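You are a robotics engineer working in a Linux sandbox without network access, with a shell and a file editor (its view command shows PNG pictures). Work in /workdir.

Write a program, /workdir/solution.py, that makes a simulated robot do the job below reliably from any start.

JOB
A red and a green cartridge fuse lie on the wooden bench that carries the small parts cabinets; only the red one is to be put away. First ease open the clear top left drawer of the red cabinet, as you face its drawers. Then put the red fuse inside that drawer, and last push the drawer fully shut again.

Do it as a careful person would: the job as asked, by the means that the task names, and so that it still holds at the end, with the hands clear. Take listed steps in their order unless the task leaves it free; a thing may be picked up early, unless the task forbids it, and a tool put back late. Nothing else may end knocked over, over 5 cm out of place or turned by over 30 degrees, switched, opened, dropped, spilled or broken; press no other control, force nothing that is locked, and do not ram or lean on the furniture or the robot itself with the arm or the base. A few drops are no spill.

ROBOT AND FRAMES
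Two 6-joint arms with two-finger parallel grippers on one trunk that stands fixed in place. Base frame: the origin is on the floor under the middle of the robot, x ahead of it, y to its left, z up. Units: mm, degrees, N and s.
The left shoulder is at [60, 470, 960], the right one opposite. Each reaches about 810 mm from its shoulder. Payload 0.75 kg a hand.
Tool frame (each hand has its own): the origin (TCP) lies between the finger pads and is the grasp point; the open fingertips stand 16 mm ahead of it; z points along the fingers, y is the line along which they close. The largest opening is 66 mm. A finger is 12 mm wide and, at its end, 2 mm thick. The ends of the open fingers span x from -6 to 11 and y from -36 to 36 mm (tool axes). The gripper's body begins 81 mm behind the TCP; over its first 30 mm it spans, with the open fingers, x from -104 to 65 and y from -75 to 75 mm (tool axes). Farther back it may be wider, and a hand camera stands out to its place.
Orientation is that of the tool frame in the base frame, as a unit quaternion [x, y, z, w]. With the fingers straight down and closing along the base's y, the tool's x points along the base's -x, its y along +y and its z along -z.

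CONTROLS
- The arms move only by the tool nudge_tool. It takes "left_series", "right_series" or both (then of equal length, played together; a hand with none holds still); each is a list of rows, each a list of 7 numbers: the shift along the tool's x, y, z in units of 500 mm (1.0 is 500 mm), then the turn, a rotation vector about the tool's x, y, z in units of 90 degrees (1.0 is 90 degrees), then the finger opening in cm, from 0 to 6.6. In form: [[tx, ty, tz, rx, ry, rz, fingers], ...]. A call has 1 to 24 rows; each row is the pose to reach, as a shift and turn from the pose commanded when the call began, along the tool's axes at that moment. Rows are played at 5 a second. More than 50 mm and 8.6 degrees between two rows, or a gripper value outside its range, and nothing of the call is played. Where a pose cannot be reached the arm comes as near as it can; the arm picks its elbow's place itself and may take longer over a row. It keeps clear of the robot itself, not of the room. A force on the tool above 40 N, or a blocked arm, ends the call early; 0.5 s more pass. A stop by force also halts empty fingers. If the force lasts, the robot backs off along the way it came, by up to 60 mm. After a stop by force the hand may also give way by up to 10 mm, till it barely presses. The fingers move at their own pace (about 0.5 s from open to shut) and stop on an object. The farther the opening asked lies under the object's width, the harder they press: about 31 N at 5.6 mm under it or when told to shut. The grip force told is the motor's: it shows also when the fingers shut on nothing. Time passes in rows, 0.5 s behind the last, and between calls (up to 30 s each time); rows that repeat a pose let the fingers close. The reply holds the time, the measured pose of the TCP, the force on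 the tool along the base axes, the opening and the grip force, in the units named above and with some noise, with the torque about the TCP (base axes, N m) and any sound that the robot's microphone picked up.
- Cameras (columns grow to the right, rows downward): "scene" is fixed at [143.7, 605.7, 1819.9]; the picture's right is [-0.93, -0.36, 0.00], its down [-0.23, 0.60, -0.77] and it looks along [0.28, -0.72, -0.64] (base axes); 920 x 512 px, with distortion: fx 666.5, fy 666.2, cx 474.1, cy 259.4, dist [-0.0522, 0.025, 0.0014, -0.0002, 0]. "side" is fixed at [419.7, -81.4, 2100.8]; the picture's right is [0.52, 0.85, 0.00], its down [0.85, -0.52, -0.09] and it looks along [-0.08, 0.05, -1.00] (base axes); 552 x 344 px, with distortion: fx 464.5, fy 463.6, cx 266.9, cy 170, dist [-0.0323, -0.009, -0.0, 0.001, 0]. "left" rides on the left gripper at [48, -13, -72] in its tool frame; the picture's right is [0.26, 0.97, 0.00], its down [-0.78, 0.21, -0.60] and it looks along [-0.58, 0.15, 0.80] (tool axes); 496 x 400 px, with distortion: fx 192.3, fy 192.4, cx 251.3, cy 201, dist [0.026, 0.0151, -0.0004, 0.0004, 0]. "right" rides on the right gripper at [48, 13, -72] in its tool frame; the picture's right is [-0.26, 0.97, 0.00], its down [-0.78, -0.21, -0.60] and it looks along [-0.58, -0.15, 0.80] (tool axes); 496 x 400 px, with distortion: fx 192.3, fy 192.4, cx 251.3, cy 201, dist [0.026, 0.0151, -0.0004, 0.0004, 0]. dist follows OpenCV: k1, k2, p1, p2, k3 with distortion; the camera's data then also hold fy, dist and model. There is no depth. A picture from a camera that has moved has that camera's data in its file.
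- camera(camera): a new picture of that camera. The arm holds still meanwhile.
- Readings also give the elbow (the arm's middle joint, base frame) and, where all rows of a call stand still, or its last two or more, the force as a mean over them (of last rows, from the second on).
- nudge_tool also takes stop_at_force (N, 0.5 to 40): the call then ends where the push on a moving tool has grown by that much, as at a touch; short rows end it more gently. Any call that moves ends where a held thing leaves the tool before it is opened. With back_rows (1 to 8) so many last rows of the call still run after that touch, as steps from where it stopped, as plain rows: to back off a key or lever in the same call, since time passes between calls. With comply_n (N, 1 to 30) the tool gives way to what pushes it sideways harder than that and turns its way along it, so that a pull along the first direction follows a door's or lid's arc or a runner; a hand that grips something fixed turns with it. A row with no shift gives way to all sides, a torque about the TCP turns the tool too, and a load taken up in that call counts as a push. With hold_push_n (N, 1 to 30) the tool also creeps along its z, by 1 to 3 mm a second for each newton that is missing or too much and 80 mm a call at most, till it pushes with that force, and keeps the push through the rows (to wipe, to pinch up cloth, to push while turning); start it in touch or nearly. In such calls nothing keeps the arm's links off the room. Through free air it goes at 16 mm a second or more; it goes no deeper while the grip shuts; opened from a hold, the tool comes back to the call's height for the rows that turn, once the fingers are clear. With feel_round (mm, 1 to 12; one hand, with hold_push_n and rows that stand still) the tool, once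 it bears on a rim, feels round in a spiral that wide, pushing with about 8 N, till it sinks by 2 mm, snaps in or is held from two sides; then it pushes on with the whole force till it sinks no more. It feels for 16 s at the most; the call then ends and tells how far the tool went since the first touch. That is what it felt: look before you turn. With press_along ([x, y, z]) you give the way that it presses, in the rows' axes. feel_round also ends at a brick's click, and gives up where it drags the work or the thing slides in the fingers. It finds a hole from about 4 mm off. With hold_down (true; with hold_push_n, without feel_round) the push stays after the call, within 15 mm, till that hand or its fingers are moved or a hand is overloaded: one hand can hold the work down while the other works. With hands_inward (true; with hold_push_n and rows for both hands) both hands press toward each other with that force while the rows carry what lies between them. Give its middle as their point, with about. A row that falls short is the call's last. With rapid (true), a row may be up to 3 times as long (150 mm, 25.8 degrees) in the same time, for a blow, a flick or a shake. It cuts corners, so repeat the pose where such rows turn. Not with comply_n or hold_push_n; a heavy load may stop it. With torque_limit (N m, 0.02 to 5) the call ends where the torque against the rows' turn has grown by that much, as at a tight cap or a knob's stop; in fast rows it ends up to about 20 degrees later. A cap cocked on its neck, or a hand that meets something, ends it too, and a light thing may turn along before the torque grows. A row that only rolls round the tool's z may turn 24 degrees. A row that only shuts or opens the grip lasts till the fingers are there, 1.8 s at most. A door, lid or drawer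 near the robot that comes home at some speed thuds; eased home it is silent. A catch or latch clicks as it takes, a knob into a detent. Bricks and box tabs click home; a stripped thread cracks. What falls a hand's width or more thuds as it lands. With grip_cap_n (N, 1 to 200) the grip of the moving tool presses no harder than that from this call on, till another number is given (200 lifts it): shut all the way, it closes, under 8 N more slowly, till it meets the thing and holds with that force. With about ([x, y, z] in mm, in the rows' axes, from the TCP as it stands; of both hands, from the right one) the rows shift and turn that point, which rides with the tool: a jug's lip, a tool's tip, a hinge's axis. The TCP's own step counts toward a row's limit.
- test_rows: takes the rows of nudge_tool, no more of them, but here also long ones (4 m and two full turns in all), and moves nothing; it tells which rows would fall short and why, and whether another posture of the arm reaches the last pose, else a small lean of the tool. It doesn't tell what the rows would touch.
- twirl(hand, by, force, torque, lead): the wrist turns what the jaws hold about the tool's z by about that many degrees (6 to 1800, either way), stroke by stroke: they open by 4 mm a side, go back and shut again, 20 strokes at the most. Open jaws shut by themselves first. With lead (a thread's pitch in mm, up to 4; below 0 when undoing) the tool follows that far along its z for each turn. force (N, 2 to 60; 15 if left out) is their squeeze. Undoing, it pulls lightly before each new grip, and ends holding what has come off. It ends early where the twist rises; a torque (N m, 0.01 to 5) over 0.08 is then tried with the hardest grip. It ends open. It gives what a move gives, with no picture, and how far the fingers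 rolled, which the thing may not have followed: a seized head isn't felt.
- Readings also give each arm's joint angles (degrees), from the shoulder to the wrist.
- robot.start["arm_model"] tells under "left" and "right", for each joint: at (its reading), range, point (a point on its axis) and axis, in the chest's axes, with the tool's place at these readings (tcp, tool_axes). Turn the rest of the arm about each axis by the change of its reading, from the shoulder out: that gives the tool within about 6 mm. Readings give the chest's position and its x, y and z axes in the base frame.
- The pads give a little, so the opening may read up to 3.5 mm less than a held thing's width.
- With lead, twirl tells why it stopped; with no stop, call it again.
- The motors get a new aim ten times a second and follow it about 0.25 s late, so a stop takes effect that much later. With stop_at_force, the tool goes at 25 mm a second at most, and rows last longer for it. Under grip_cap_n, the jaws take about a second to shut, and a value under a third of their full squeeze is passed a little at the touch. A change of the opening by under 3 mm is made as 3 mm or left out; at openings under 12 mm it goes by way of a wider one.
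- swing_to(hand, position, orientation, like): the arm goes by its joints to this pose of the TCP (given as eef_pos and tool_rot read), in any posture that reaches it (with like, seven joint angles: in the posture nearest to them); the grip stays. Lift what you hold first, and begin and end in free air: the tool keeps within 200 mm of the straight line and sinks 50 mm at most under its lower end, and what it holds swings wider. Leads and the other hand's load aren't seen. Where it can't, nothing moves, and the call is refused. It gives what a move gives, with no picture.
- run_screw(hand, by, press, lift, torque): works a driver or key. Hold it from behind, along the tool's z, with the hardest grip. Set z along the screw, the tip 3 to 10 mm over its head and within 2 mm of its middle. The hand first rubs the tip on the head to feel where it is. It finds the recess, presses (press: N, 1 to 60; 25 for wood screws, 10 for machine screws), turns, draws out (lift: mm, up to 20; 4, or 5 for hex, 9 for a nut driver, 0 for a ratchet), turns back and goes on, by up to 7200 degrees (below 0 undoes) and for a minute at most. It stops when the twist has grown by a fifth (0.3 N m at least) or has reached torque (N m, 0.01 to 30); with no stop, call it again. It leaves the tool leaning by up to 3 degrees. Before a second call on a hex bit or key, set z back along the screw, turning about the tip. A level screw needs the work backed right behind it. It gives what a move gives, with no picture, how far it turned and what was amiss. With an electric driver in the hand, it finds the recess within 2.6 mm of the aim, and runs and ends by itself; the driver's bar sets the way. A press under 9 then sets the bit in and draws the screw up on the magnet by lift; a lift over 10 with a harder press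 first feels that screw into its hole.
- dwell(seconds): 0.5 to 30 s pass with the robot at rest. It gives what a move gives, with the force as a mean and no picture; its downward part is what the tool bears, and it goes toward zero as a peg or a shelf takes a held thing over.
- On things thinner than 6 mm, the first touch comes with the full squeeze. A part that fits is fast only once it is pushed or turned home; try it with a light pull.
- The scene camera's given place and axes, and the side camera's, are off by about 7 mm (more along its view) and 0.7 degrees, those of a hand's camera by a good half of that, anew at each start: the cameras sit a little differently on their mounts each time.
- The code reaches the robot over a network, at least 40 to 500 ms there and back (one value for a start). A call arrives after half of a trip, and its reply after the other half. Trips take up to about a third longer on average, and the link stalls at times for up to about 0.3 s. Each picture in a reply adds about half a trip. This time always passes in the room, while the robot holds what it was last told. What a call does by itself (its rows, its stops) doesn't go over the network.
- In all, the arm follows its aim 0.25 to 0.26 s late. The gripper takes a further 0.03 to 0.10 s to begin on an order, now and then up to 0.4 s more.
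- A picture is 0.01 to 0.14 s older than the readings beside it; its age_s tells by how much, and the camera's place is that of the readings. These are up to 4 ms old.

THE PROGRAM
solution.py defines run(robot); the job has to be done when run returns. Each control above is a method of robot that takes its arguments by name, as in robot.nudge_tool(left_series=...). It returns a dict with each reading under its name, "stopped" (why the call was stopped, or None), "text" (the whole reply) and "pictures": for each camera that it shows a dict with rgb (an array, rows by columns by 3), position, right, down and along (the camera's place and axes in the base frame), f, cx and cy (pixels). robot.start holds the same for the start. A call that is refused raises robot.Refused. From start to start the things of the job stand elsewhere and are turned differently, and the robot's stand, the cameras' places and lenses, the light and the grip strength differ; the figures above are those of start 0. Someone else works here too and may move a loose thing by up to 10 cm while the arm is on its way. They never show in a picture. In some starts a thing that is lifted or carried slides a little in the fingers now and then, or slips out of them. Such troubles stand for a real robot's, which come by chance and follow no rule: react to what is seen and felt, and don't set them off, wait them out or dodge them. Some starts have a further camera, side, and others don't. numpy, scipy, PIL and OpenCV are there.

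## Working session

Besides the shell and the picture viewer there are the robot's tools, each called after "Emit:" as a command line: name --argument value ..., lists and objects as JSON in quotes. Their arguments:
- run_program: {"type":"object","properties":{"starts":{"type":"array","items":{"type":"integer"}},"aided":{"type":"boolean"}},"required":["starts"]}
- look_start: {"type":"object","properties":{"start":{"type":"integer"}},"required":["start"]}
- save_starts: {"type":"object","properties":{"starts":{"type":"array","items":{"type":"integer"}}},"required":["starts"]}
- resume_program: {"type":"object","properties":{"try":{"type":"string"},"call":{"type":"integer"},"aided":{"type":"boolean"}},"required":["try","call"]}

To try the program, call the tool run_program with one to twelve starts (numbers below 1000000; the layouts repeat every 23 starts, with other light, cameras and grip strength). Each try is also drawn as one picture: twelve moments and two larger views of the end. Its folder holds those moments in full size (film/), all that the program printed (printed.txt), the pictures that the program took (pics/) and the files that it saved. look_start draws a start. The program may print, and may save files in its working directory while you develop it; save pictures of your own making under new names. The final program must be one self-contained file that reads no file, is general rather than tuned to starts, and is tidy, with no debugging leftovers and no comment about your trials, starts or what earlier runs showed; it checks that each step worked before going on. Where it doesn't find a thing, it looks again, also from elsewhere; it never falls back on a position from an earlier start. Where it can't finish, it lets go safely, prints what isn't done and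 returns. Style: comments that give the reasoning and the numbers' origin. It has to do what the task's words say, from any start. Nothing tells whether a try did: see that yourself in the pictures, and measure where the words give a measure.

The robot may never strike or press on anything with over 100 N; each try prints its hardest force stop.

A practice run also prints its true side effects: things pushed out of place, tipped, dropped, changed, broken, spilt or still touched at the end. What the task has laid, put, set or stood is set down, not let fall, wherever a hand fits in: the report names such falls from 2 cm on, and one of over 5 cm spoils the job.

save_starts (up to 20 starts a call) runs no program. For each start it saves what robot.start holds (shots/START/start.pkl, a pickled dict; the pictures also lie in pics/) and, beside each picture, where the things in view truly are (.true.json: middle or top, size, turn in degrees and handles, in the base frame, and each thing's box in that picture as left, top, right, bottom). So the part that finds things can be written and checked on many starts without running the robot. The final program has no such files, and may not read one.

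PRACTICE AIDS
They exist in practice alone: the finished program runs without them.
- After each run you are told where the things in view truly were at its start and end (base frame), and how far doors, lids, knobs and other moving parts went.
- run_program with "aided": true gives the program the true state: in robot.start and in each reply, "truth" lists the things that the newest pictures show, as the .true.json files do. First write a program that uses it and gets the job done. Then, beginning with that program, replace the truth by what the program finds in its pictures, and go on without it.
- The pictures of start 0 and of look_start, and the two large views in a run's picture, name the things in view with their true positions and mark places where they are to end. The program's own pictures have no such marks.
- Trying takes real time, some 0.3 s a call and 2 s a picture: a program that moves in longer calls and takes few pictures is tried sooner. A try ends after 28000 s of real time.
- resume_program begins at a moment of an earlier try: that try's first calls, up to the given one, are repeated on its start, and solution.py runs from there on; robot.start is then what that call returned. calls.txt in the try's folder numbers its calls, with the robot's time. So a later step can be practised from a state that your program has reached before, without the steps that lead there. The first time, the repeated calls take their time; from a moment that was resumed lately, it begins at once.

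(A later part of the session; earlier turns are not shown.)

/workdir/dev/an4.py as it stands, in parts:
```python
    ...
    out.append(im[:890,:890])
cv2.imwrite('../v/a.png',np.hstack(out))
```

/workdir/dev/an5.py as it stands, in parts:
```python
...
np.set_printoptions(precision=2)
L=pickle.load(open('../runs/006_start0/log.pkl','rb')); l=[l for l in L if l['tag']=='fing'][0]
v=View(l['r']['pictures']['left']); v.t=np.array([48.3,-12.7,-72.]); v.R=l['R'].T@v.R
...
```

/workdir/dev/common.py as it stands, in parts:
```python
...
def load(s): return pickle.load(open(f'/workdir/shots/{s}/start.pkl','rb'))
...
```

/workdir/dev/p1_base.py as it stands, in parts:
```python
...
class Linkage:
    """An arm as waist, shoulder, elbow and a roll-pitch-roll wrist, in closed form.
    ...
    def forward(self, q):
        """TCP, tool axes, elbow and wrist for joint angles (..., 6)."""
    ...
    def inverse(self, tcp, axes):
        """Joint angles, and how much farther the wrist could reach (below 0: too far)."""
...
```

```bash
cd /workdir; ls; ls dev runs; cat dev/p1_base.py
```

```text
dev
pics
runs
shots
solution.py
start0
summ.py
summ2.py
v
dev:
an1.py
an2.py
an3.py
an4.py
an5.py
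common.py
e1.py
e2.py
kin.py
lib0.py
p1_base.py
p2_vision.py
t1.py
vis0.py

runs:
003_start0
004_start0
005_start0
006_start0
"""Put the red cartridge fuse into the top left drawer of the red cabinet.

The arms are soft and their readings are off by millimetres and degrees, while the
fingers fit into the drawer with only a few millimetres to spare. So all work is
planned in the bench frame, which is fixed to the red cabinet, and a hand finds
its true pose in that frame by fitting the grid of drawers in its own picture.

Bench frame: the origin is on the shut drawer's front, at the root of its pull tab;
x points into the cabinet, y to the left, z up. Lengths are in mm, angles in radians.
"""
import cv2
import numpy as np
from scipy.ndimage import map_coordinates
from scipy.optimize import least_squares
from scipy.spatial.transform import Rotation

DEG = np.pi / 180
RNG = np.random.default_rng(0)

# The furniture, measured in pictures that were rectified on the grid of drawers.
PITCH_Y, PITCH_Z = 97.0, 73.0           # from one drawer to the next
CELL_Y, CELL_TOP, CELL_BOTTOM = 45.0, 28.0, -37.0   # a drawer's opening in the frame
CABINET_LOW = np.array([0.0, -344.0, -263.0])       # the red cabinet's corners
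CABINET_HIGH = np.array([158.0, 53.0, 37.0])
YELLOW_Y = 450.0                        # the yellow twin is bolted down this far left
BENCH_Z, BENCH_FRONT, BENCH_RIGHT, BENCH_LEFT = -263.0, -190.0, -395.0, 557.0
BENCH_HEIGHT = 860.0                    # of its top over the floor
TAB_DEPTH, TAB_HALF = 17.0, 29.0        # the pull tab, a level plate 2.6 thick
DRAWER_HALF, DRAWER_WALL = 44.0, 2.5
DRAWER_FLOOR, DRAWER_RIM, DRAWER_TRAVEL = -32.0, 27.0, 125.0
FUSE_HALF, FUSE_RADIUS, FUSE_CAP = 38.0, 10.0, 10.0

# The hand (tool frame), measured in side views. Each row is a section of a finger:
# z, least x, greatest x, and its thickness outward from half the opening.
FINGER = np.array([[16, -2, 8, 1.5], [0, -7.5, 12, 8], [-20, -14, 20, 16],
                   [-40, -20, 34, 24], [-50, -21, 34, 26], [-78, -17, 27, 26]])
TIP = np.array([3.0, 0.0, 16.0])        # midway between the fingertips
WIDE_OPEN = 66.0


class Trouble(Exception):
    """A step that could not be done."""


# ---------------------------------------------------------------- small tools

def unit(v):
    v = np.asarray(v, float)
    return v / np.maximum(np.linalg.norm(v, axis=-1, keepdims=True), 1e-9)


def turn(axis, angle):
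    """Rotation matrices about x, y or z (axis 0, 1, 2) for an array of angles."""
    angle = np.asarray(angle, float)
    i, j = (axis + 1) % 3, (axis + 2) % 3
    m = np.zeros(angle.shape + (3, 3))
    m[..., axis, axis] = 1
    m[..., i, i] = m[..., j, j] = np.cos(angle)
    m[..., j, i] = np.sin(angle)
    m[..., i, j] = -np.sin(angle)
    return m


def flip(m):
    return np.swapaxes(m, -1, -2)


def apply(m, v):
    return (m @ np.asarray(v, float)[..., None])[..., 0]


def rotvec(m):
    return Rotation.from_matrix(m).as_rotvec()


def matrix(v):
    return Rotation.from_rotvec(v).as_matrix()


def lack(value, wanted):
    """By how much a value falls short."""
    return np.maximum(wanted - value, 0)


def search(score, start, spread, rounds, keep=20):
    """Maximise score(candidates, scale) by sampling ever closer round the best ones.

    spread holds standard deviations, or is a Cholesky factor; rounds lists
    (number of samples, share of the spread). Returns the best and its score.
    """
    best = np.atleast_2d(np.asarray(start, float))
    spread = np.asarray(spread, float)
    spread = np.diag(spread) if spread.ndim == 1 else spread
    for count, scale in rounds:
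        steps = scale * RNG.normal(size=(count, best.shape[1])) @ spread.T
        tried = np.r_[best, best[RNG.integers(len(best), size=count)] + steps]
        values = np.concatenate([score(part, scale) for part in
                                 np.array_split(tried, 1 + len(tried) // 1000)])
        best = tried[np.argsort(-values)[:keep]]
    return best[0], float(values.max())


# ---------------------------------------------------------------- kinematics

class Linkage:
    """An arm as waist, shoulder, elbow and a roll-pitch-roll wrist, in closed form.

    Poses are measured from the shoulder, along the base's axes. With all angles zero
    the arm lies stretched along x. Only the posture with the elbow up and the wrist
    pitched down is used, so that no path crosses the wrist's singularity.
    """
    TOOL = np.array([[0, 0, 1], [0, 1, 0], [-1, 0, 0]], float)

    def __init__(self, start, name):
        model = start["arm_model"][name]
        real = [0, 1, 3, 4, 5, 6]       # the third of the seven joints is rigid
        chest = np.array(start["chest axes"], float).T
        points = np.array(model["point"])[real] @ chest.T
        axes = np.array(model["axis"])[real] @ chest.T
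        tcp = chest @ model["tcp"]
        self.shoulder = points[1] + start["chest position"]
        self.upper, self.fore, self.hand = np.linalg.norm(
            [points[2] - points[1], points[4] - points[2], tcp - points[4]], axis=1)
        tool = chest @ np.array(model["tool_axes"]).T
        q = self.inverse(tcp - points[1], tool)[0]
        side = turn(2, q[0])[:, 1]
        own = np.array([[0, 0, 1], side, side, points[4] - points[2], side, tool[:, 2]])
        sign = np.sign((own * axes).sum(1))[:, None]
        room = (np.array(model["range"]) - np.array(model["at"])[:, None])[real] * DEG
        self.low, self.high = np.sort(q[:, None] + sign * room, axis=1).T
        self.low[2], self.low[4] = 0.0, 5 * DEG

    def forward(self, q):
        """TCP, tool axes, elbow and wrist for joint angles (..., 6)."""
        waist = turn(2, q[..., 0])
        fore = waist @ turn(1, q[..., 1] + q[..., 2])
        elbow = self.upper * (waist @ turn(1, q[..., 1]))[..., 0]
        wrist = elbow + self.fore * fore[..., 0]
        axes = fore @ turn(0, q[..., 3]) @ turn(1, q[..., 4]) @ turn(0, q[..., 5]) @ self.TOOL
        return wrist + self.hand * axes[..., 2], axes, elbow, wrist

    def inverse(self, tcp, axes):
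        """Joint angles, and how much farther the wrist could reach (below 0: too far)."""
        wrist = tcp - self.hand * axes[..., 2]
        far = np.linalg.norm(wrist, axis=-1)
        a, b = self.upper, self.fore
        bend = np.arccos(np.clip((far ** 2 - a * a - b * b) / (2 * a * b), -1, 1))
        waist = np.arctan2(wrist[..., 1], wrist[..., 0])
        lift = -np.arcsin(wrist[..., 2] / far) - np.arctan2(b * np.sin(bend), a + b * np.cos(bend))
        m = flip(turn(2, waist) @ turn(1, lift + bend)) @ axes @ self.TOOL.T
        q = np.stack([waist, lift, bend, np.arctan2(m[..., 1, 0], -m[..., 2, 0]),
                      np.arccos(np.clip(m[..., 0, 0], -1, 1)),
                      np.arctan2(m[..., 0, 1], m[..., 0, 2])], -1)
        return q, a + b - far

    def slack(self, q):
        """The least distance of any joint but the elbow from its limits."""
        return np.delete(np.minimum(q - self.low, self.high - q), 2, axis=-1).min(-1)


# ---------------------------------------------------------------- obstacles

def hand_balls(name, opening, spacing):
    """The hand as balls (x, y, z, radius) in the tool frame.

    The edges of the fingers and of the rail they run on are strings of points; a
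    spacing of 5 mm or less lets no wall of the drawer pass between them unnoticed.
    """
    z = np.linspace(16, -78, int(94 / spacing) + 2)
    low, high, thick = (np.interp(-z, -FINGER[:, 0], FINGER[:, k]) for k in (1, 2, 3))
    balls = [np.c_[x, side * (opening / 2 + thick), z, 0 * z]
             for x in (low, high) for side in (-1, 1)]
    y = np.linspace(-75, 75, int(150 / spacing) + 2)
    balls += [np.c_[x + 0 * y, y, 0 * y - 78, 0 * y] for x in (-20, 26)]
    balls.append([[x, side * 75, -100, 0] for x in (-20, 33) for side in (-1, 1)])
    lens = 13 if name == "right" else -13
    balls.append([[55, lens, -82, 15], [38, lens, -88, 9]])            # the camera in use
    balls.append([[x, side * 8, z, 21] for x, z in ((-90, -120), (-72, -126))
                  for side in (-1, 1)] + [[-45, 0, -126, 14]])         # the large camera
    balls.append([[-3, 0, z, 36] for z in (-122, -150, -178, -205)])   # motor and wrist
    return np.vstack(balls)


def box(x, y, z):
    return np.array([x, y, z], float).T


class Room:
    """What the arms must keep off, as boxes in the bench frame plus loose fuses."""

    def __init__(self):
        self.travel = 0.0       # how far the drawer stands out
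        self.green = None       # the green fuse, once it has been seen

    def boxes(self):
        top = CABINET_HIGH[2]
        found = [box((0, 330), (CABINET_LOW[1], CABINET_HIGH[1] + YELLOW_Y), (BENCH_Z, top)),
                 box((-TAB_DEPTH, 0), (-3 * PITCH_Y - TAB_HALF, YELLOW_Y + TAB_HALF),
                     (-3 * PITCH_Z - 2, -PITCH_Z + 2)),
                 box((-TAB_DEPTH, 0), (-3 * PITCH_Y - TAB_HALF, TAB_HALF - PITCH_Y), (-2, 2)),
                 box((-TAB_DEPTH, 0), (YELLOW_Y - 3 * PITCH_Y - TAB_HALF, YELLOW_Y + TAB_HALF),
                     (-2, 2))]
        front, inner = -self.travel, DRAWER_HALF - DRAWER_WALL
        wall = (DRAWER_FLOOR - 3, DRAWER_RIM)
        return found + [box((front - TAB_DEPTH, front), (-TAB_HALF, TAB_HALF), (-2, 2)),
                        box((front, front + DRAWER_WALL), (-DRAWER_HALF, DRAWER_HALF), wall),
                        box((front, 0), (inner, DRAWER_HALF), wall),
                        box((front, 0), (-DRAWER_HALF, -inner), wall)]

    def floors(self):
        """The bench and the drawer's floor: fingertips and the fuse may touch these."""
        return [box((BENCH_FRONT, 400), (BENCH_RIGHT, BENCH_LEFT), (-1200, BENCH_Z)),
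                box((-self.travel, 0), (-DRAWER_HALF, DRAWER_HALF),
                    (DRAWER_FLOOR - 3, DRAWER_FLOOR))]


def gap_to_boxes(points, radii, boxes):
    """The least gap between balls (..., n, 3) and boxes; below 0 inside one."""
    x, y, z = np.moveaxis(points.astype(np.float32), -1, 0)
    least = np.inf
    for low, high in boxes:
        out = [np.maximum(np.float32(a) - c, c - np.float32(b))
               for c, a, b in zip((x, y, z), low, high)]
        deep = np.minimum(np.maximum(np.maximum(out[0], out[1]), out[2]), 0)
        least = np.minimum(least, np.sqrt(sum(np.maximum(d, 0) ** 2 for d in out)) + deep)
    return (least - radii).min(-1)


def gap_to_fuse(points, radii, fuse):
    """The least gap between balls (..., n, 3) and a fuse that lies on the bench."""
    if fuse is None:
        return np.full(points.shape[:-2], np.inf)
    offset = points - fuse.middle
    along = np.clip(offset @ fuse.axis, 4 - FUSE_HALF, FUSE_HALF - 4)
    apart = np.linalg.norm(offset - along[..., None] * fuse.axis, axis=-1)
    return (apart - FUSE_RADIUS - 1 - radii).min(-1)


class Fuse:
    """A fuse's middle and the direction of its length."""

    def __init__(self, middle, axis):
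        self.middle, self.axis = np.asarray(middle, float), unit(axis)

    @classmethod
    def on_bench(cls, x, y, yaw):
        return cls([x, y, BENCH_Z + FUSE_RADIUS], [np.cos(yaw), np.sin(yaw), 0])

    @property
    def yaw(self):
        return np.arctan2(self.axis[1], self.axis[0])

    def balls(self):
        along = np.linspace(3 - FUSE_HALF, FUSE_HALF - 3, 8)[:, None]
        return np.c_[self.middle + along * self.axis, np.full(8, FUSE_RADIUS)]
```

```bash
cd /workdir; cat dev/p2_vision.py; cat dev/common.py; cat dev/t1.py
```

```text
# ---------------------------------------------------------------- seeing

class View:
    """A picture, its lens, and its camera's pose (place, axes) in some frame."""

    def __init__(self, picture):
        self.rgb = np.asarray(picture["rgb"])[..., :3].astype(np.float32)
        self.place = np.array(picture["position"], float)
        self.axes = Rotation.from_matrix(np.column_stack(
            [picture["right"], picture["down"], picture["along"]])).as_matrix()
        self.focus = (picture["f"], picture.get("fy", picture["f"]))
        self.centre = (picture["cx"], picture["cy"])
        self.dist = np.array(picture.get("dist", np.zeros(5)), float)
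        r, g, b = np.moveaxis(cv2.GaussianBlur(self.rgb, (0, 0), 0.6), -1, 0)
        top = np.maximum(np.maximum(r, g), b) + 25      # 25 keeps dark noise colourless
        # Wood, brass and yellow have more green than blue, which counts against red.
        self.red = (r - g - np.maximum(g - b, 0)) / top
        self.green = (g - np.maximum(r, b)) / top
        self.yellow = (np.minimum(r, g) - b) / top
        self.warm = (r - b) / top                       # both cabinets' paint

    def pixels(self, local):
        """Pixels of points in the camera's own axes, and which are in the picture."""
        depth = np.maximum(local[..., 2], 1)
        x, y = local[..., 0] / depth, local[..., 1] / depth
        rr = np.minimum(x * x + y * y, 3.5)
        k1, k2, p1, p2, k3 = self.dist
        radial = 1 + rr * (k1 + rr * (k2 + rr * k3))
        u = self.centre[0] + self.focus[0] * (x * radial + 2 * p1 * x * y + p2 * (rr + 2 * x * x))
        v = self.centre[1] + self.focus[1] * (y * radial + 2 * p2 * x * y + p1 * (rr + 2 * y * y))
        rows, columns = self.red.shape
        seen = (depth > 10) & (rr < 3.5) & (u > 1) & (u < columns - 2) & (v > 1) & (v < rows - 2)
        return np.stack([u, v], -1), seen

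    def project(self, points, place=None, axes=None):
        if place is None:
            place, axes = self.place, self.axes
        return self.pixels((points - place[..., None, :]) @ axes)

    def sample(self, image, points, place=None, axes=None):
        """An image's values at the points (0 outside it), and which points are in it."""
        uv, seen = self.project(points, place, axes)
        at = np.where(seen[..., None], uv + 0.5, 0).astype(int)
        return image[at[..., 1], at[..., 0]] * seen, seen


def smooth_at(image, uv):
    return map_coordinates(image, [uv[..., 1], uv[..., 0]], order=1, mode="nearest")


def step(value, low, high):
    return np.clip((value - low) / (high - low), 0, 1)


def hidden_by(block, place, points):
    """Whether the sight lines from place to the points pass through a box."""
    ray = points - place[..., None, :]
    ray = np.where(np.abs(ray) < 1e-6, 1e-6, ray)
    a, b = ((corner - place)[..., None, :] / ray for corner in block)
    enter, leave = np.minimum(a, b).max(-1), np.maximum(a, b).min(-1)
    return (enter < leave) & (leave > 0), enter


def cell_outlines(shift):
    """Points on the outlines of a cabinet's 16 openings, and the normals into the frame."""
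    outline = [((0, y, z), (0, 0, n)) for y in np.linspace(-36, 36, 5)
               for z, n in ((CELL_TOP, 1), (CELL_BOTTOM, -1))]
    outline += [((0, n * CELL_Y, z), (0, n, 0)) for n in (1, -1)
                for z in np.linspace(CELL_BOTTOM + 9, CELL_TOP - 9, 4)]
    points, normals = np.array(outline, float).swapaxes(0, 1)
    cells = np.array([(0, shift - PITCH_Y * j, -PITCH_Z * i) for i in range(4) for j in range(4)])
    return (cells[:, None] + points).reshape(-1, 3), np.tile(normals, (16, 1))


RED_OUTLINES = cell_outlines(0.0)
BOTH_OUTLINES = tuple(map(np.vstack, zip(RED_OUTLINES, cell_outlines(YELLOW_Y))))


def cabinet_score(view, place, axes):
    """How well the red cabinet's shape fits a picture, for many poses of the camera."""
    low, high = CABINET_LOW, CABINET_HIGH
    red = step(view.red, 0.2, 0.4)
    near_red = cv2.dilate(red, np.ones((3, 3), np.uint8))

    def lattice(*sides):
        return np.stack(np.meshgrid(*[np.linspace(*s) for s in sides]), -1).reshape(-1, 3)

    across, deep = (low[1] + 8, high[1] - 8, 9), (8, high[0] - 8, 4)
    tall = (low[2] + 8, high[2] - 8, 5)
    points, normals = (a[::7] for a in RED_OUTLINES)
    faces = [(red, lattice(deep, across, (high[2], high[2], 1)), place[:, 2] > high[2]),
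             (red, lattice(deep, (high[1], high[1], 1), tall), place[:, 1] > high[1]),
             (red, lattice(deep, (low[1], low[1], 1), tall), place[:, 1] < low[1]),
             (near_red, points + 3.5 * normals, place[:, 0] < 0),
             (-red, points - 22 * normals, place[:, 0] < 0)]
    total = sum(view.sample(image, spots, place, axes)[0].sum(-1) * facing
                for image, spots, facing in faces)
    # Points 12 mm outside the box's edges must not be red, unless the box is in line.
    shell = lattice(*[(a - 12, b + 12, n) for a, b, n in zip(low, high, (4, 7, 5))])
    shell = shell[((shell < low) | (shell > high)).sum(1) > 1]
    in_line = hidden_by((low, high), place, shell)[0]
    return total - 1.5 * (view.sample(red, shell, place, axes)[0] * ~in_line).sum(-1)


def fit_grid(view, pose_of, mean, cov):
    """Fit the drawers' openings in a picture.

    pose_of maps states to the camera's (place, axes) in the bench frame; mean and cov
    say what is known of the state. Returns the new mean and cov and the number of
    edge points that fit, or None where too little of the grid is seen.
    """
    root = np.linalg.cholesky(cov)
    points, normals = BOTH_OUTLINES
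    near = view.project(points, *pose_of(mean))[1]
    if near.sum() < 30:
        return None
    # Coarse: the bars lie on paint and the drawers beside them don't. Paint is warmer
    # than its surroundings, which also tells it from the evenly warm wood.
    paint = (view.warm > 0.38) & (view.warm - cv2.erode(view.warm, np.ones((9, 9), np.uint8)) > 0.25)
    away = cv2.distanceTransform((~paint).astype(np.uint8), cv2.DIST_L2, 3)
    some = np.flatnonzero(near)[::max(1, int(near.sum()) // 90)]
    bars, cells = points[some] + 3.5 * normals[some], points[some] - 20 * normals[some]

    def score(states, scale):
        closeness = np.exp(-away / (2.5 + 5 * scale))
        pose = pose_of(states)
        bar, bar_seen = view.sample(closeness, bars, *pose)
        cell, cell_seen = view.sample(closeness, cells, *pose)
        unlikely = (np.linalg.solve(root, (states - mean).T) ** 2).sum(0)
        return ((bar - cell) * (bar_seen & cell_seen)).sum(1) - 0.2 * unlikely

    state = search(score, mean, root, ((4000, 1.0), (2000, 0.3), (1500, 0.12)), keep=40)[0]

    # Fine: find the step from drawer to paint across each outline, and fit to those.
    for reach in (5.0, 3.5, 2.5):
        pose = pose_of(state)
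        uv, seen = view.project(points, *pose)
        along = view.project(points + np.cross(normals, [1, 0, 0]), *pose)[0] - uv
        outward = view.project(points + normals, *pose)[0] - uv
        across = unit(along[:, ::-1] * [1, -1])
        per_mm = (across * outward).sum(1)
        across *= np.sign(per_mm)[:, None]
        offsets = np.arange(-reach - 1, reach + 1.01, 0.25)
        profile = smooth_at(view.warm, uv[:, None] + across[:, None] * offsets[:, None])
        rise = profile[:, 8:] - profile[:, :-8]
        peak, each = rise.argmax(1), np.arange(len(uv))
        # Where the 7 mm bars are under 2 px wide, their two edges melt into one.
        good = (seen & (np.abs(per_mm) > 0.28) & (peak > 0) & (peak < rise.shape[1] - 1)
                & (rise[each, peak] > 0.15) & (profile[each, peak + 8] > 0.33))
        if good.sum() < 25:
            return None
        found = (uv + across * offsets[peak + 4, None])[good]
        spots, across = points[good], across[good]

        def misfit(z):
            off = ((view.project(spots, *pose_of(mean + root @ z))[0] - found) * across).sum(1)
            # Cauchy loss; neighbouring points err alike, so each counts as 1 px of noise.
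            return np.r_[np.sign(off) * 0.7 * np.sqrt(np.log1p((off / 0.7) ** 2)), z]

        fit = least_squares(misfit, np.linalg.solve(root, state - mean), method="lm")
        state = mean + root @ fit.x
    fitting = int((np.abs(fit.fun[:len(spots)]) < 0.75).sum())
    if fitting < max(25, 0.6 * len(spots)):
        return None
    return state, root @ np.linalg.inv(fit.jac.T @ fit.jac) @ root.T, fitting


def finger_outline(opening):
    """Points on the fingertips' outline as the hand's camera sees it, and its directions."""
    edges = [((8, 0.3, 16), (-2, 0, 16), 5), ((-2, 0, 16), (-12.3, 2.9, -14), 12),
             ((8, 1.8, 16), (12.1, 10, -4), 10)]
    points, directions = [], []
    for side in (1, -1):
        for a, b, count in edges:
            a, b = ((np.array(end) + [0, opening / 2, 0]) * [1, side, 1] for end in (a, b))
            points += [a + (b - a) * (k + 0.5) / count for k in range(count)]
            directions += [unit(b - a)] * count
    return np.array(points), np.array(directions)


def fit_mount(shots, place, axes):
    """The hand camera's true place in the tool frame, from the dark fingertips' outline.

    shots lists (view, opening); place and axes are the given mount. The given place is
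    off by about 4 mm; the error of the axes (0.4 degrees) is under 1 mm at the tips.
    """
    prepared = []
    for view, opening in shots:
        points, directions = finger_outline(opening)
        uv = view.project(points, place, axes)[0]
        across = unit((view.project(points + directions, place, axes)[0] - uv)[:, ::-1] * [1, -1])
        middles = np.repeat([half.mean(0) for half in np.split(uv, 2)], len(uv) // 2, axis=0)
        across *= np.sign(((uv - middles) * across).sum(1))[:, None]
        light = np.log(cv2.GaussianBlur(view.rgb.max(2), (0, 0), 1.0) + 20)
        prepared.append((view, points, across, light))

    def score(places, scale):
        total = 0
        for view, points, across, light in prepared:
            uv, gap = view.project(points, places, axes)[0], (0.8 + 2.2 * scale) * across
            total += np.clip(smooth_at(light, uv + gap) - smooth_at(light, uv - gap), -0.1, 0.5).mean(1)
        return total

    return search(score, place, [5, 5, 5], ((5000, 1.0), (1200, 0.25), (600, 0.08)))[0]


def find_cabinet(views):
    """The bench frame in the base frame, as (origin, yaw), or None."""
    def score(poses, _):
        origin = np.c_[poses[:, :2], np.full(len(poses), BENCH_HEIGHT - BENCH_Z)]
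        back = turn(2, -poses[:, 2])
        return sum(cabinet_score(view, apply(back, view.place - origin), back @ view.axes)
                   for view in views)

    # Anywhere within the arms' reach, with the drawers more or less toward the robot.
    seeds = np.array([(x, y, yaw) for x in range(300, 900, 25) for y in range(-700, 701, 25)
                      for yaw in np.arange(-2, 3) * 15 * DEG])
    (x, y, yaw), value = search(score, seeds, [15, 15, 6 * DEG],
                                ((0, 1.0), (1500, 1.0), (1000, 0.3), (500, 0.1)))
    if value < 25:
        return None
    return np.array([x, y, BENCH_HEIGHT - BENCH_Z]), yaw


import pickle,json,glob,sys,time
for f in sorted(glob.glob('/workdir/dev/p[0-9]_*.py')): exec(open(f).read())
np.set_printoptions(precision=1,suppress=True,linewidth=200)
def load(s): return pickle.load(open(f'/workdir/shots/{s}/start.pkl','rb'))
def truth(s):
    th=[]
    for f in glob.glob(f'/workdir/shots/{s}/pics/*.true.json'): th+=json.load(open(f))['things']
    return np.array([t for t in th if t['name']=='top left connector cabinet drawer'][0]['handles'][0])+[10,0,0],[t for t in th if t['name']=='cartridge fuse'][0]
exec(open('common.py').read())
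for s in range(40):
    st=load(s); O,f=truth(s); out=[]
    for cams in (['scene'],['scene','side']):
        t0=time.time(); vs=[View(st['pictures'][c]) for c in cams]; r=find_cabinet(vs)
        if r is None: out.append(None); continue
        o,yaw=r; b=turn(2,-np.array([yaw])); out+=[(o-O)[:2],round(yaw/DEG,1),[int(cabinet_score(v,apply(b,v.place-o),b@v.axes)[0]) for v in vs]]
    for v in vs:
        pose_of=lambda x:((v.place-o)@turn(2,yaw)+x[...,:3],matrix(x[...,3:])@turn(2,-yaw)@v.axes)
        g=fit_grid(v,pose_of,np.zeros(6),np.diag([12,12,10,1*DEG,1*DEG,1.5*DEG])**2)
        if g is None: out.append(None); continue
        pl,ax=pose_of(g[0]); Rb=v.axes@ax.T; oo=v.place-Rb@pl
        out+=[g[2],oo-O,rotvec(Rb)/DEG]
    print(s,*out,'%.1f'%(time.time()-t0))
```

```bash
cd /workdir; ls v | head -80; cat dev/e2.py; cat dev/lib0.py; ls shots/0/pics; cat shots/0/pics/000_scene.true.json | head -c 3000
```

```text
a.png
b.png
hand.png
sc0.png
sc1.png
sc2.png
sc3.png
side.png
z.png
z2.png
def settle(H,p,R,tol=1.5,n=6,**kw):
    p=np.array(p,float)
    for i in range(n):
        e=p-H.p; w=logR(R@H.R.T)
        if np.linalg.norm(e)<tol and np.linalg.norm(w)<0.015 and i: break
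        H.move(H.cp+e,rv(w)@H.cR,**kw)
def run(robot):
    log=[]; rng=np.random.default_rng(0)
    L=Hand(robot,'left',log); sc=View(robot.start['pictures']['scene'])
    c=sc.t+430*sc.R[:,2]; zz=sc.R[:,1]*-1
    for y in (sc.R[:,2],-sc.R[:,0]):
        R=frame(zz,y)
        try: L.swing(c+zz*90,R)
        except robot.Refused as e:
            print(e); R=frame(zz,-y); L.swing(c+zz*90,R)
        L.shot('scene','shape'); L.shot(tag='fing')
        L.move(grip=20); L.shot('scene','shape'); L.shot(tag='fing'); L.move(grip=43); L.shot(tag='fing'); L.move(grip=66)
    L.swing([300,470,1158],frame([0,0,-1],[0,1,0]))
    H=Hand(robot,'right',log); K=Kin(robot.start,'right')
    R=frame([1,0,0],[0,0,1])
    H.move([300,-300,1200])
    H.swing([400,-55,1123],R)
    data=[]
    def step(d,w=(0,0,0)):
        H.move(H.cp+d,rv(np.array(w,float))@H.cR); data.append((H.cp.copy(),H.cR.copy(),H.p,H.R,H.q,H.F))
    for ax in (2,0,1):
        for sg in (1,-1):
            for k in range(8): step(np.eye(3)[ax]*5*sg)
            if ax==2:
                H.take(robot.dwell(seconds=3)); H.rep('dwell')
    O=np.array([540,-55,1123.])
    def fix():
        v=View(H.shot(tag='fit'))
        Rc,t,s=coarse(v,v.R,v.t-O,H.p-O,np.radians(3.5),8,rng); Rc,t,n,m,sd,f,good=refine(v,Rc,t)
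        dR=Rc@v.R.T; dp=dR@(H.p-v.t)+t+O-H.p; print('FIX',n,np.degrees(logR(dR)),dp); return dR,dp
    settle(H,[450,-55,1123],R,grip=30); dR,dp=fix()
    settle(H,O+[-55,0,0]-dp,dR.T@R); dR,dp=fix()
    settle(H,O+[-35,0,0]-dp,dR.T@R); 
    settle(H,O+[-20,0,0]-dp,dR.T@R); fix()
    H.move(grip=0); fix()
    for k in range(6):
        H.move(H.cp+[-20,0,0],step=8)
        if k%2: fix()
    H.shot('scene')
    H.move(grip=30); fix(); H.move(H.cp+[-40,0,0]); fix()
    H.move([330,-110,1260],frame([1,.4,-1.2],[0,1,0]),grip=66);H.shot()
    H.move([400,-90,1200]);H.shot(); H.shot('scene'); H.shot('side')
    pickle.dump(log,open('log.pkl','wb')); pickle.dump(data,open('data.pkl','wb'))
import numpy as np, cv2, pickle
from scipy.spatial.transform import Rotation as Ro
np.set_printoptions(precision=1,suppress=True,linewidth=200)
def unit(v):
    v=np.asarray(v,float); return v/np.linalg.norm(v)
def frame(z,y):
    z=unit(z); y=unit(np.asarray(y,float)-z*np.dot(y,z)); return np.column_stack([np.cross(y,z),y,z])
def rv(v): return Ro.from_rotvec(v).as_matrix()
def logR(R): return Ro.from_matrix(R).as_rotvec()
class Hand:
    def __init__(s,robot,name,log):
        s.robot=robot; s.name=name; s.log=log; s.take(robot.start); s.cp,s.cR=s.p.copy(),s.R.copy(); s.grip=66.
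    def take(s,r):
        s.r=r; s.p=np.array(r[s.name+'_eef_pos'],float); s.R=Ro.from_quat(r[s.name+'_tool_rot']).as_matrix()
        s.q=np.array(r[s.name+'_joint angles']); s.w=r[s.name+'_gripper_width']; s.F=np.array(r[s.name+'_contact_force'])
    def rep(s,tag):
        print(tag,s.name,'t',s.r['t'],'p',s.p,'err',s.p-s.cp,np.degrees(logR(s.R@s.cR.T)),'q',s.q,'w',s.w,s.r[s.name+'_finger_force'],'F',s.F,s.r['stopped'],list(s.r.get('pictures',{})))
    def move(s,p=None,R=None,grip=None,step=30,astep=6,hold=0,**kw):
        p=s.cp if p is None else np.array(p,float); R=s.cR if R is None else R
        if grip is not None: s.grip=grip
        while True:
            d=s.cR.T@(p-s.cp); w=logR(s.cR.T@R)
            n=max(1,int(np.ceil(max(np.linalg.norm(d)/step,np.degrees(np.linalg.norm(w))/astep))))
            m=min(n,24-hold)
            rows=[[*(d*k/n/500),*(w*k/n/(np.pi/2)),s.grip/10] for k in range(1,m+1)]
            if m==n: rows+=[rows[-1]]*hold
            r=s.robot.nudge_tool(**{s.name+'_series':[[float(x) for x in row] for row in rows]},**kw)
            s.cp=s.cp+s.cR@d*m/n; s.cR=s.cR@rv(w*m/n); s.take(r)
            if r['stopped']: print(r['text']); 
            if m==n or r['stopped']: break
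        s.rep('move'); return r
    def swing(s,p,R,like=None):
        kw={} if like is None else {'like':[float(x) for x in like]}
        r=s.robot.swing_to(hand=s.name,position=[float(x) for x in p],orientation=[float(x) for x in Ro.from_matrix(R).as_quat()],**kw)
        s.cp=np.array(p,float); s.cR=R; s.take(r); s.rep('swing'); return r
    def shot(s,cam=None,tag=''):
        cam=cam or s.name
        r=s.robot.camera(camera=cam)
        s.log.append(dict(tag=tag,cam=cam,hand=s.name,r={k:v for k,v in r.items()},p=s.p,R=s.R,q=s.q,w=s.w)); return r['pictures'][cam]
000_left.json
000_left.png
000_left.true.json
000_right.json
000_right.png
000_right.true.json
000_scene.json
000_scene.png
000_scene.true.json
000_side.json
000_side.png
000_side.true.json
{"time_s": 0.0, "things": [{"name": "top left connector cabinet drawer", "centre": [613.0, -55.0, 1108.0], "handles": [[530.0, -55.0, 1123.0]], "moves": "slides", "axis": [-1.0, 0.0, 0.0], "now": 0.0, "shut_open": [0.0, 125.0], "box": [372, 270, 405, 331]}, {"name": "cartridge fuse", "centre": [420.0, -23.0, 870.0], "size": [76.0, 20.0, 20.0], "yaw": -157.0, "tilt": 0, "foot_top_z": [860.0, 880.0], "box": [432, 429, 477, 444]}, {"name": "top left terminal cabinet drawer", "centre": [613.0, 395.0, 1108.0], "handles": [[530.0, 395.0, 1123.0]], "moves": "slides", "axis": [-1.0, 0.0, 0.0], "now": 0.0, "shut_open": [0.0, 125.0], "box": [207, 515, 223, 528]}, {"name": "wire nut", "centre": [601.0, -363.0, 1103.0], "size": [16.0, 16.0, 25.0], "yaw": 2.0, "tilt": 0, "foot_top_z": [1091.0, 1116.0]}, {"name": "wire nut", "centre": [603.0, -328.0, 1103.0], "size": [16.0, 16.0, 25.0], "yaw": 3.0, "tilt": 0, "foot_top_z": [1091.0, 1116.0]}, {"name": "top right connector cabinet drawer", "centre": [613.0, -346.0, 1108.0], "handles":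 [[530.0, -346.0, 1123.0]], "moves": "slides", "axis": [-1.0, 0.0, 0.0], "now": 0.0, "shut_open": [0.0, 125.0], "box": [449, 177, 472, 227]}, {"name": "wire nut", "centre": [597.0, -363.0, 1030.0], "size": [16.0, 16.0, 25.0], "yaw": -4.0, "tilt": 0, "foot_top_z": [1018.0, 1043.0]}, {"name": "second left terminal cabinet drawer", "centre": [613.0, 395.0, 1035.0], "handles": [[530.0, 395.0, 1050.0]], "moves": "slides", "axis": [-1.0, 0.0, 0.0], "now": 0.0, "shut_open": [0.0, 125.0]}, {"name": "second right connector cabinet drawer", "centre": [613.0, -346.0, 1035.0], "handles": [[530.0, -346.0, 1050.0]], "moves": "slides", "axis": [-1.0, 0.0, 0.0], "now": 0.0, "shut_open": [0.0, 125.0], "box": [449, 209, 472, 256]}, {"name": "top second terminal cabinet drawer", "centre": [613.0, 298.0, 1108.0], "handles": [[530.0, 298.0, 1123.0]], "moves": "slides", "axis": [-1.0, 0.0, 0.0], "now": 0.0, "shut_open": [0.0, 125.0], "box": [221, 447, 277, 528]}, {"name": "wire nut", "centre": [610.0, -329.0, 1030.0], "size": [16.0, 16.0, 25.0], "yaw": -5.0, "tilt": 0, "foot_top_z": [1018.0, 1043.0]}, {"name": "third left terminal cabinet drawer", "centre": [613.0, 395.0, 962.0], "handles": [[530.0, 395.0, 977.0]], "moves": "slides", "axis": [-1.0, 0.0, 0.0], "now": 0.0, "shut_open": [0.0, 125.0]}, {"name": "second second terminal cabinet drawer", "centre": [613.0, 298.0, 1035.0], "handles": [[530.0, 298.0, 1050.0]], "moves": "slides", "axis": [-1.0, 0.0, 0.0], "now": 0.0, "shut_open": [0.0, 125.0], "box": [246, 481, 287, 528]}, {"name": "top third connector cabinet drawer", "centre": [613.0, -249.0, 1108.0], "handles": [[530.0, -249.0, 1123.0]], "moves": "slides", "axis": [-1.0, 0.0, 0.0], "now": 0.0, "shut_open": [0.0, 125.0], "box": [427, 204, 453, 258]}, {"name": "third right connector cabinet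 drawer", "centre": [613.0, -346.0, 962.0], "handles": [[530.0, -346.0, 977.0]], "moves": "slides", "axis": [-1.0, 0.0, 0.0], "now": 0.0, "shut_open": [0.0, 125
```

View /workdir/start0/pics/000_scene.png

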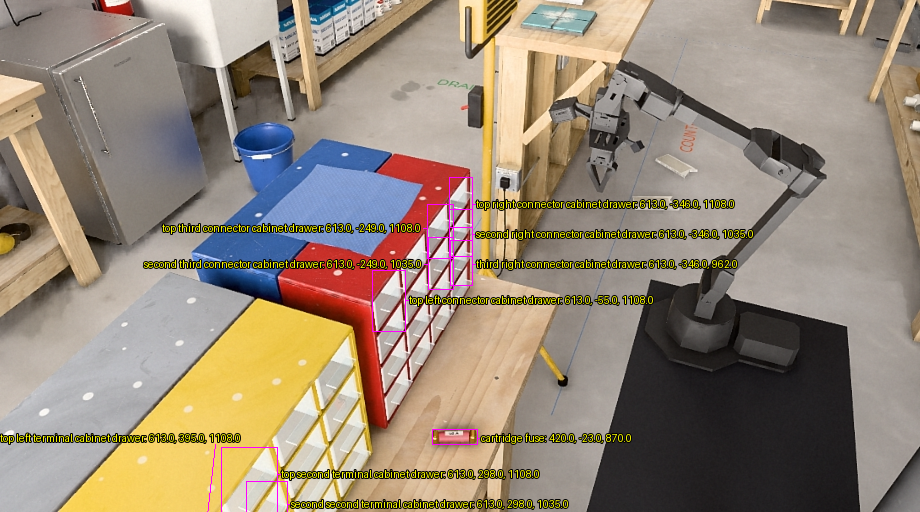

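View /workdir/runs/006_start0/film.png

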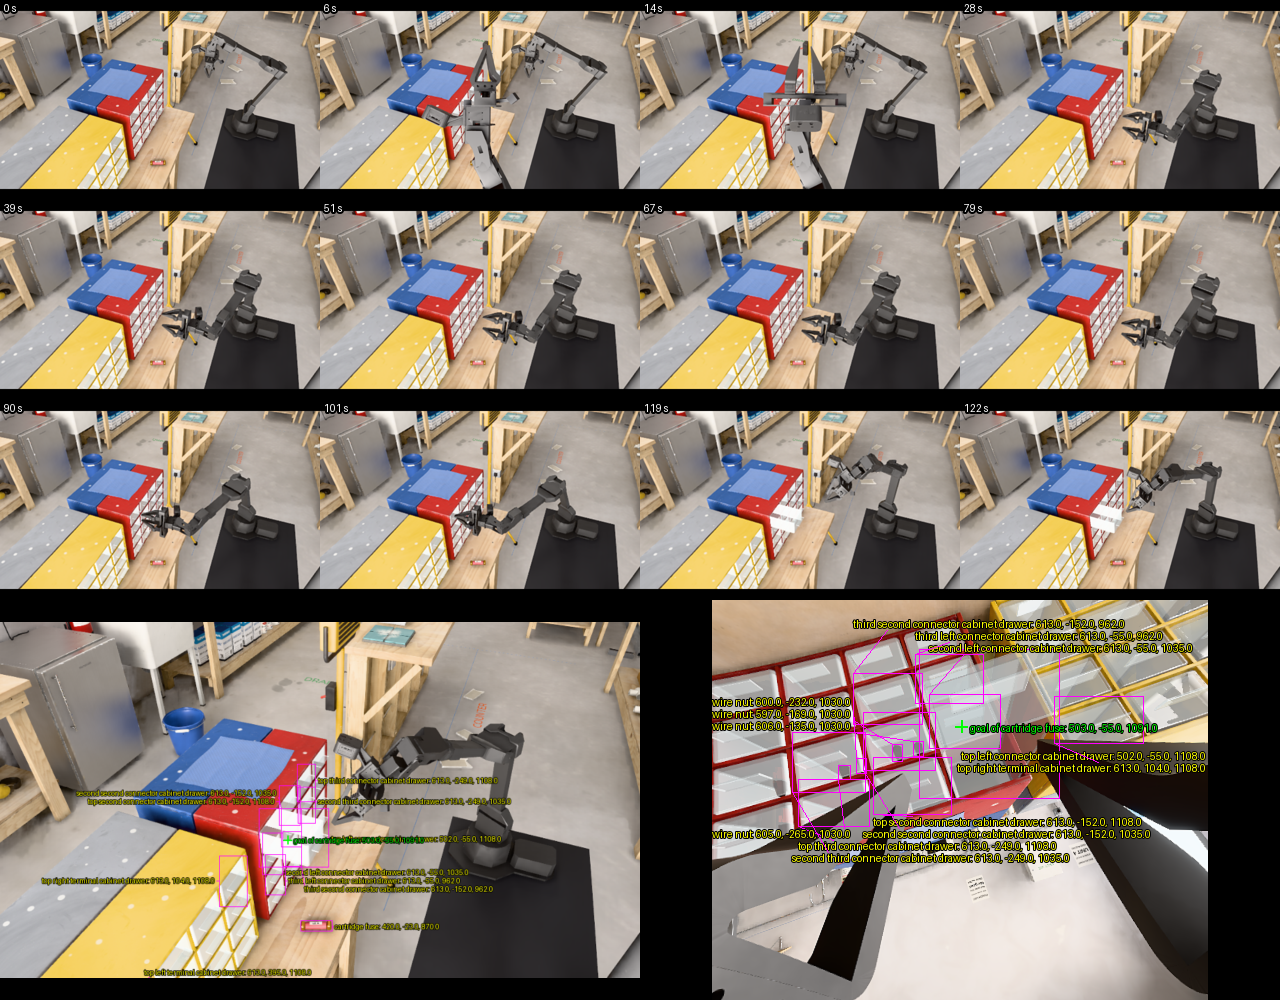

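```bash
cd /workdir/dev; cat > t2.py <<'E'
exec(open('common.py').read())
st=load(0)
print({k:v for k,v in st.items() if k not in('pictures','text','arm_model')})
print({k:v for k,v in st['pictures']['right'].items() if k!='rgb'})
L=Linkage(st,'right'); print(L.shoulder,L.upper,L.fore,L.hand,L.low/DEG,L.high/DEG)
log=pickle.load(open('../runs/006_start0/log.pkl','rb'))
for e in log:
    if e['hand']=='right':
        q,sp=L.inverse(e['p']-L.shoulder,e['R']); print(e['tag'],e['cam'],q/DEG,e['q'],sp,np.abs(L.forward(q)[0]+L.shoulder-e['p']).max())
tiles=[]
for s in range(40):
    st=load(s)
    for c in ('left','right','scene','side'):
        for t in json.load(open(f'/workdir/shots/{s}/pics/000_{c}.true.json'))['things']:
            if 'fuse' in t['name'] and 'box' in t:
                b=t['box']; w=max(b[2]-b[0],b[3]-b[1])
                if w>=36:
                    im=st['pictures'][c]['rgb'][...,:3]; cx,cy=(b[0]+b[2])/2,(b[1]+b[3])/2
                    tile=cv2.resize(cv2.getRectSubPix(np.ascontiguousarray(im),(72,72),(cx,cy)),(180,180),interpolation=cv2.INTER_CUBIC)
                    cv2.putText(tile,f'{s}{c}',(2,14),0,.5,(0,0,255),1); tiles.append(tile)
print(len(tiles)); tiles=tiles[:48]
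while len(tiles)%8: tiles.append(tiles[0]*0)
cv2.imwrite('../v/a.png',np.vstack([np.hstack(tiles[i:i+8]) for i in range(0,len(tiles),8)])[...,::-1])
E
python t2.py
```

```text
{'stopped': None, 't': 0.0, 'left_eef_pos': [300.7, 470.3, 1158.4], 'left_tool_rot': [-0.001, 1.0, 0.001, -0.003], 'left_contact_force': [0.6, -0.1, -0.3], 'left_ft_torque': [-0.05, 0.05, -0.01], 'left_gripper_width': 66.0, 'left_finger_force': 0.1, 'left_joint angles': [0.0, -19.2, 0.0, 90.7, -0.1, 108.8, 0.0], 'left_elbow': [18.0, 470.0, 1263.2], 'right_eef_pos': [300.2, -469.9, 1158.5], 'right_tool_rot': [0.002, 1.0, 0.001, -0.003], 'right_contact_force': [0.0, 1.0, -0.1], 'right_ft_torque': [0.01, -0.03, 0.0], 'right_gripper_width': 66.0, 'right_finger_force': 0.2, 'right_joint angles': [0.0, -19.3, 0.0, 90.8, 0.1, 108.9, 0.1], 'right_elbow': [17.0, -470.0, 1262.9], 'chest position': [0.1, -0.0, 959.9], 'chest axes': [[1.0, 0.0, 0.0], [0.0, 1.0, 0.0], [0.0, 0.0, 1.0]]}
{'position': array([ 253.3, -456.8, 1230.6]), 'right': array([ 0.3,  1. , -0. ]), 'down': array([ 0.8, -0.2,  0.6]), 'along': array([ 0.6, -0.2, -0.8]), 'f': 192.3, 'cx': 251.3, 'cy': 201.0, 'fy': 192.4, 'dist': array([ 0.,  0., -0.,  0.,  0.]), 'model': 'radial', 'age_s': 0.025}
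[  60.1 -470.   959.9] 305.8379309372858 299.97421555860427 199.70370552395866 [-175.  -182.8    0.  -175.     5.  -175. ] [175.   -8.8 166.8 175.  126.  175. ]
fit right [  65.4  -56.1   73.6  -98.2   66.7 -160.6] [ 65.4  22.7   0.   84.9  81.8 -66.7  19.4] 120.72284821945846 5.684341886080802e-14
fit right [  60.1  -51.6   66.   -95.9   59.9 -164.3] [ 60.1  27.2   0.   77.3  84.1 -59.9  15.7] 97.85904522600623 5.684341886080802e-14
fit right [  56.9  -48.3   60.   -95.7   56.2 -166.1] [ 56.9  30.5   0.   71.2  84.2 -56.2  14. ] 81.24428909502126 1.1368683772161603e-13
fit right [  56.8  -47.9   59.8  -95.5   56.3 -166. ] [ 56.8  30.8   0.   71.1  84.5 -56.1  14. ] 80.6500641767285 2.2737367544323206e-13
fit right [  60.   -50.9   65.3  -96.5   60.3 -163.8] [ 60.   27.7   0.   76.7  83.5 -60.1  16.3] 95.58706622674646 1.1368683772161603e-13
fit right [  64.2  -54.4   71.1  -96.3   64.7 -161.9] [ 64.3  24.4   0.   82.3  83.7 -64.7  18.2] 112.87065275236165 4.263256414560601e-14
fit right [  68.9  -57.3   75.7  -95.4   69.3 -160.6] [ 68.9  21.5   0.   87.   84.5 -69.3  19.5] 127.54936398842352 2.1316282072803006e-14
 scene [  68.9  -57.3   75.7  -95.4   69.3 -160.6] [ 68.9  21.5   0.   87.   84.5 -69.3  19.5] 127.54936398842352 2.1316282072803006e-14
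fit right [  69.5  -57.4   75.9  -95.2   69.4 -160.4] [ 69.5  21.4   0.   87.1  84.8 -69.4  19.5] 127.93766771653651 9.947598300641403e-14
fit right [  74.6  -58.5   78.9  -93.9   74.3 -159.8] [ 74.6  20.2   0.   90.3  86.  -74.2  20.2] 138.0115410495879 1.4210854715202004e-14
 right [ 64.8 -73.9  44.  -27.   87.2  52.5] [  64.8    4.9    0.    55.2  153.1  -87.3 -127.6] 44.115994372210594 1.4210854715202004e-13
 right [ 57.  -68.2  47.9 -23.1  75.2  50.4] [  57.    10.7    0.    59.1  156.8  -75.4 -129.6] 52.233945100579376 1.1368683772161603e-13
 scene [ 57.  -68.2  47.9 -23.1  75.2  50.4] [  57.    10.7    0.    59.1  156.8  -75.4 -129.6] 52.233945100579376 1.1368683772161603e-13
 side [ 57.  -68.2  47.9 -23.1  75.2  50.4] [  57.    10.7    0.    59.1  156.8  -75.4 -129.6] 52.233945100579376 1.1368683772161603e-13
51
```

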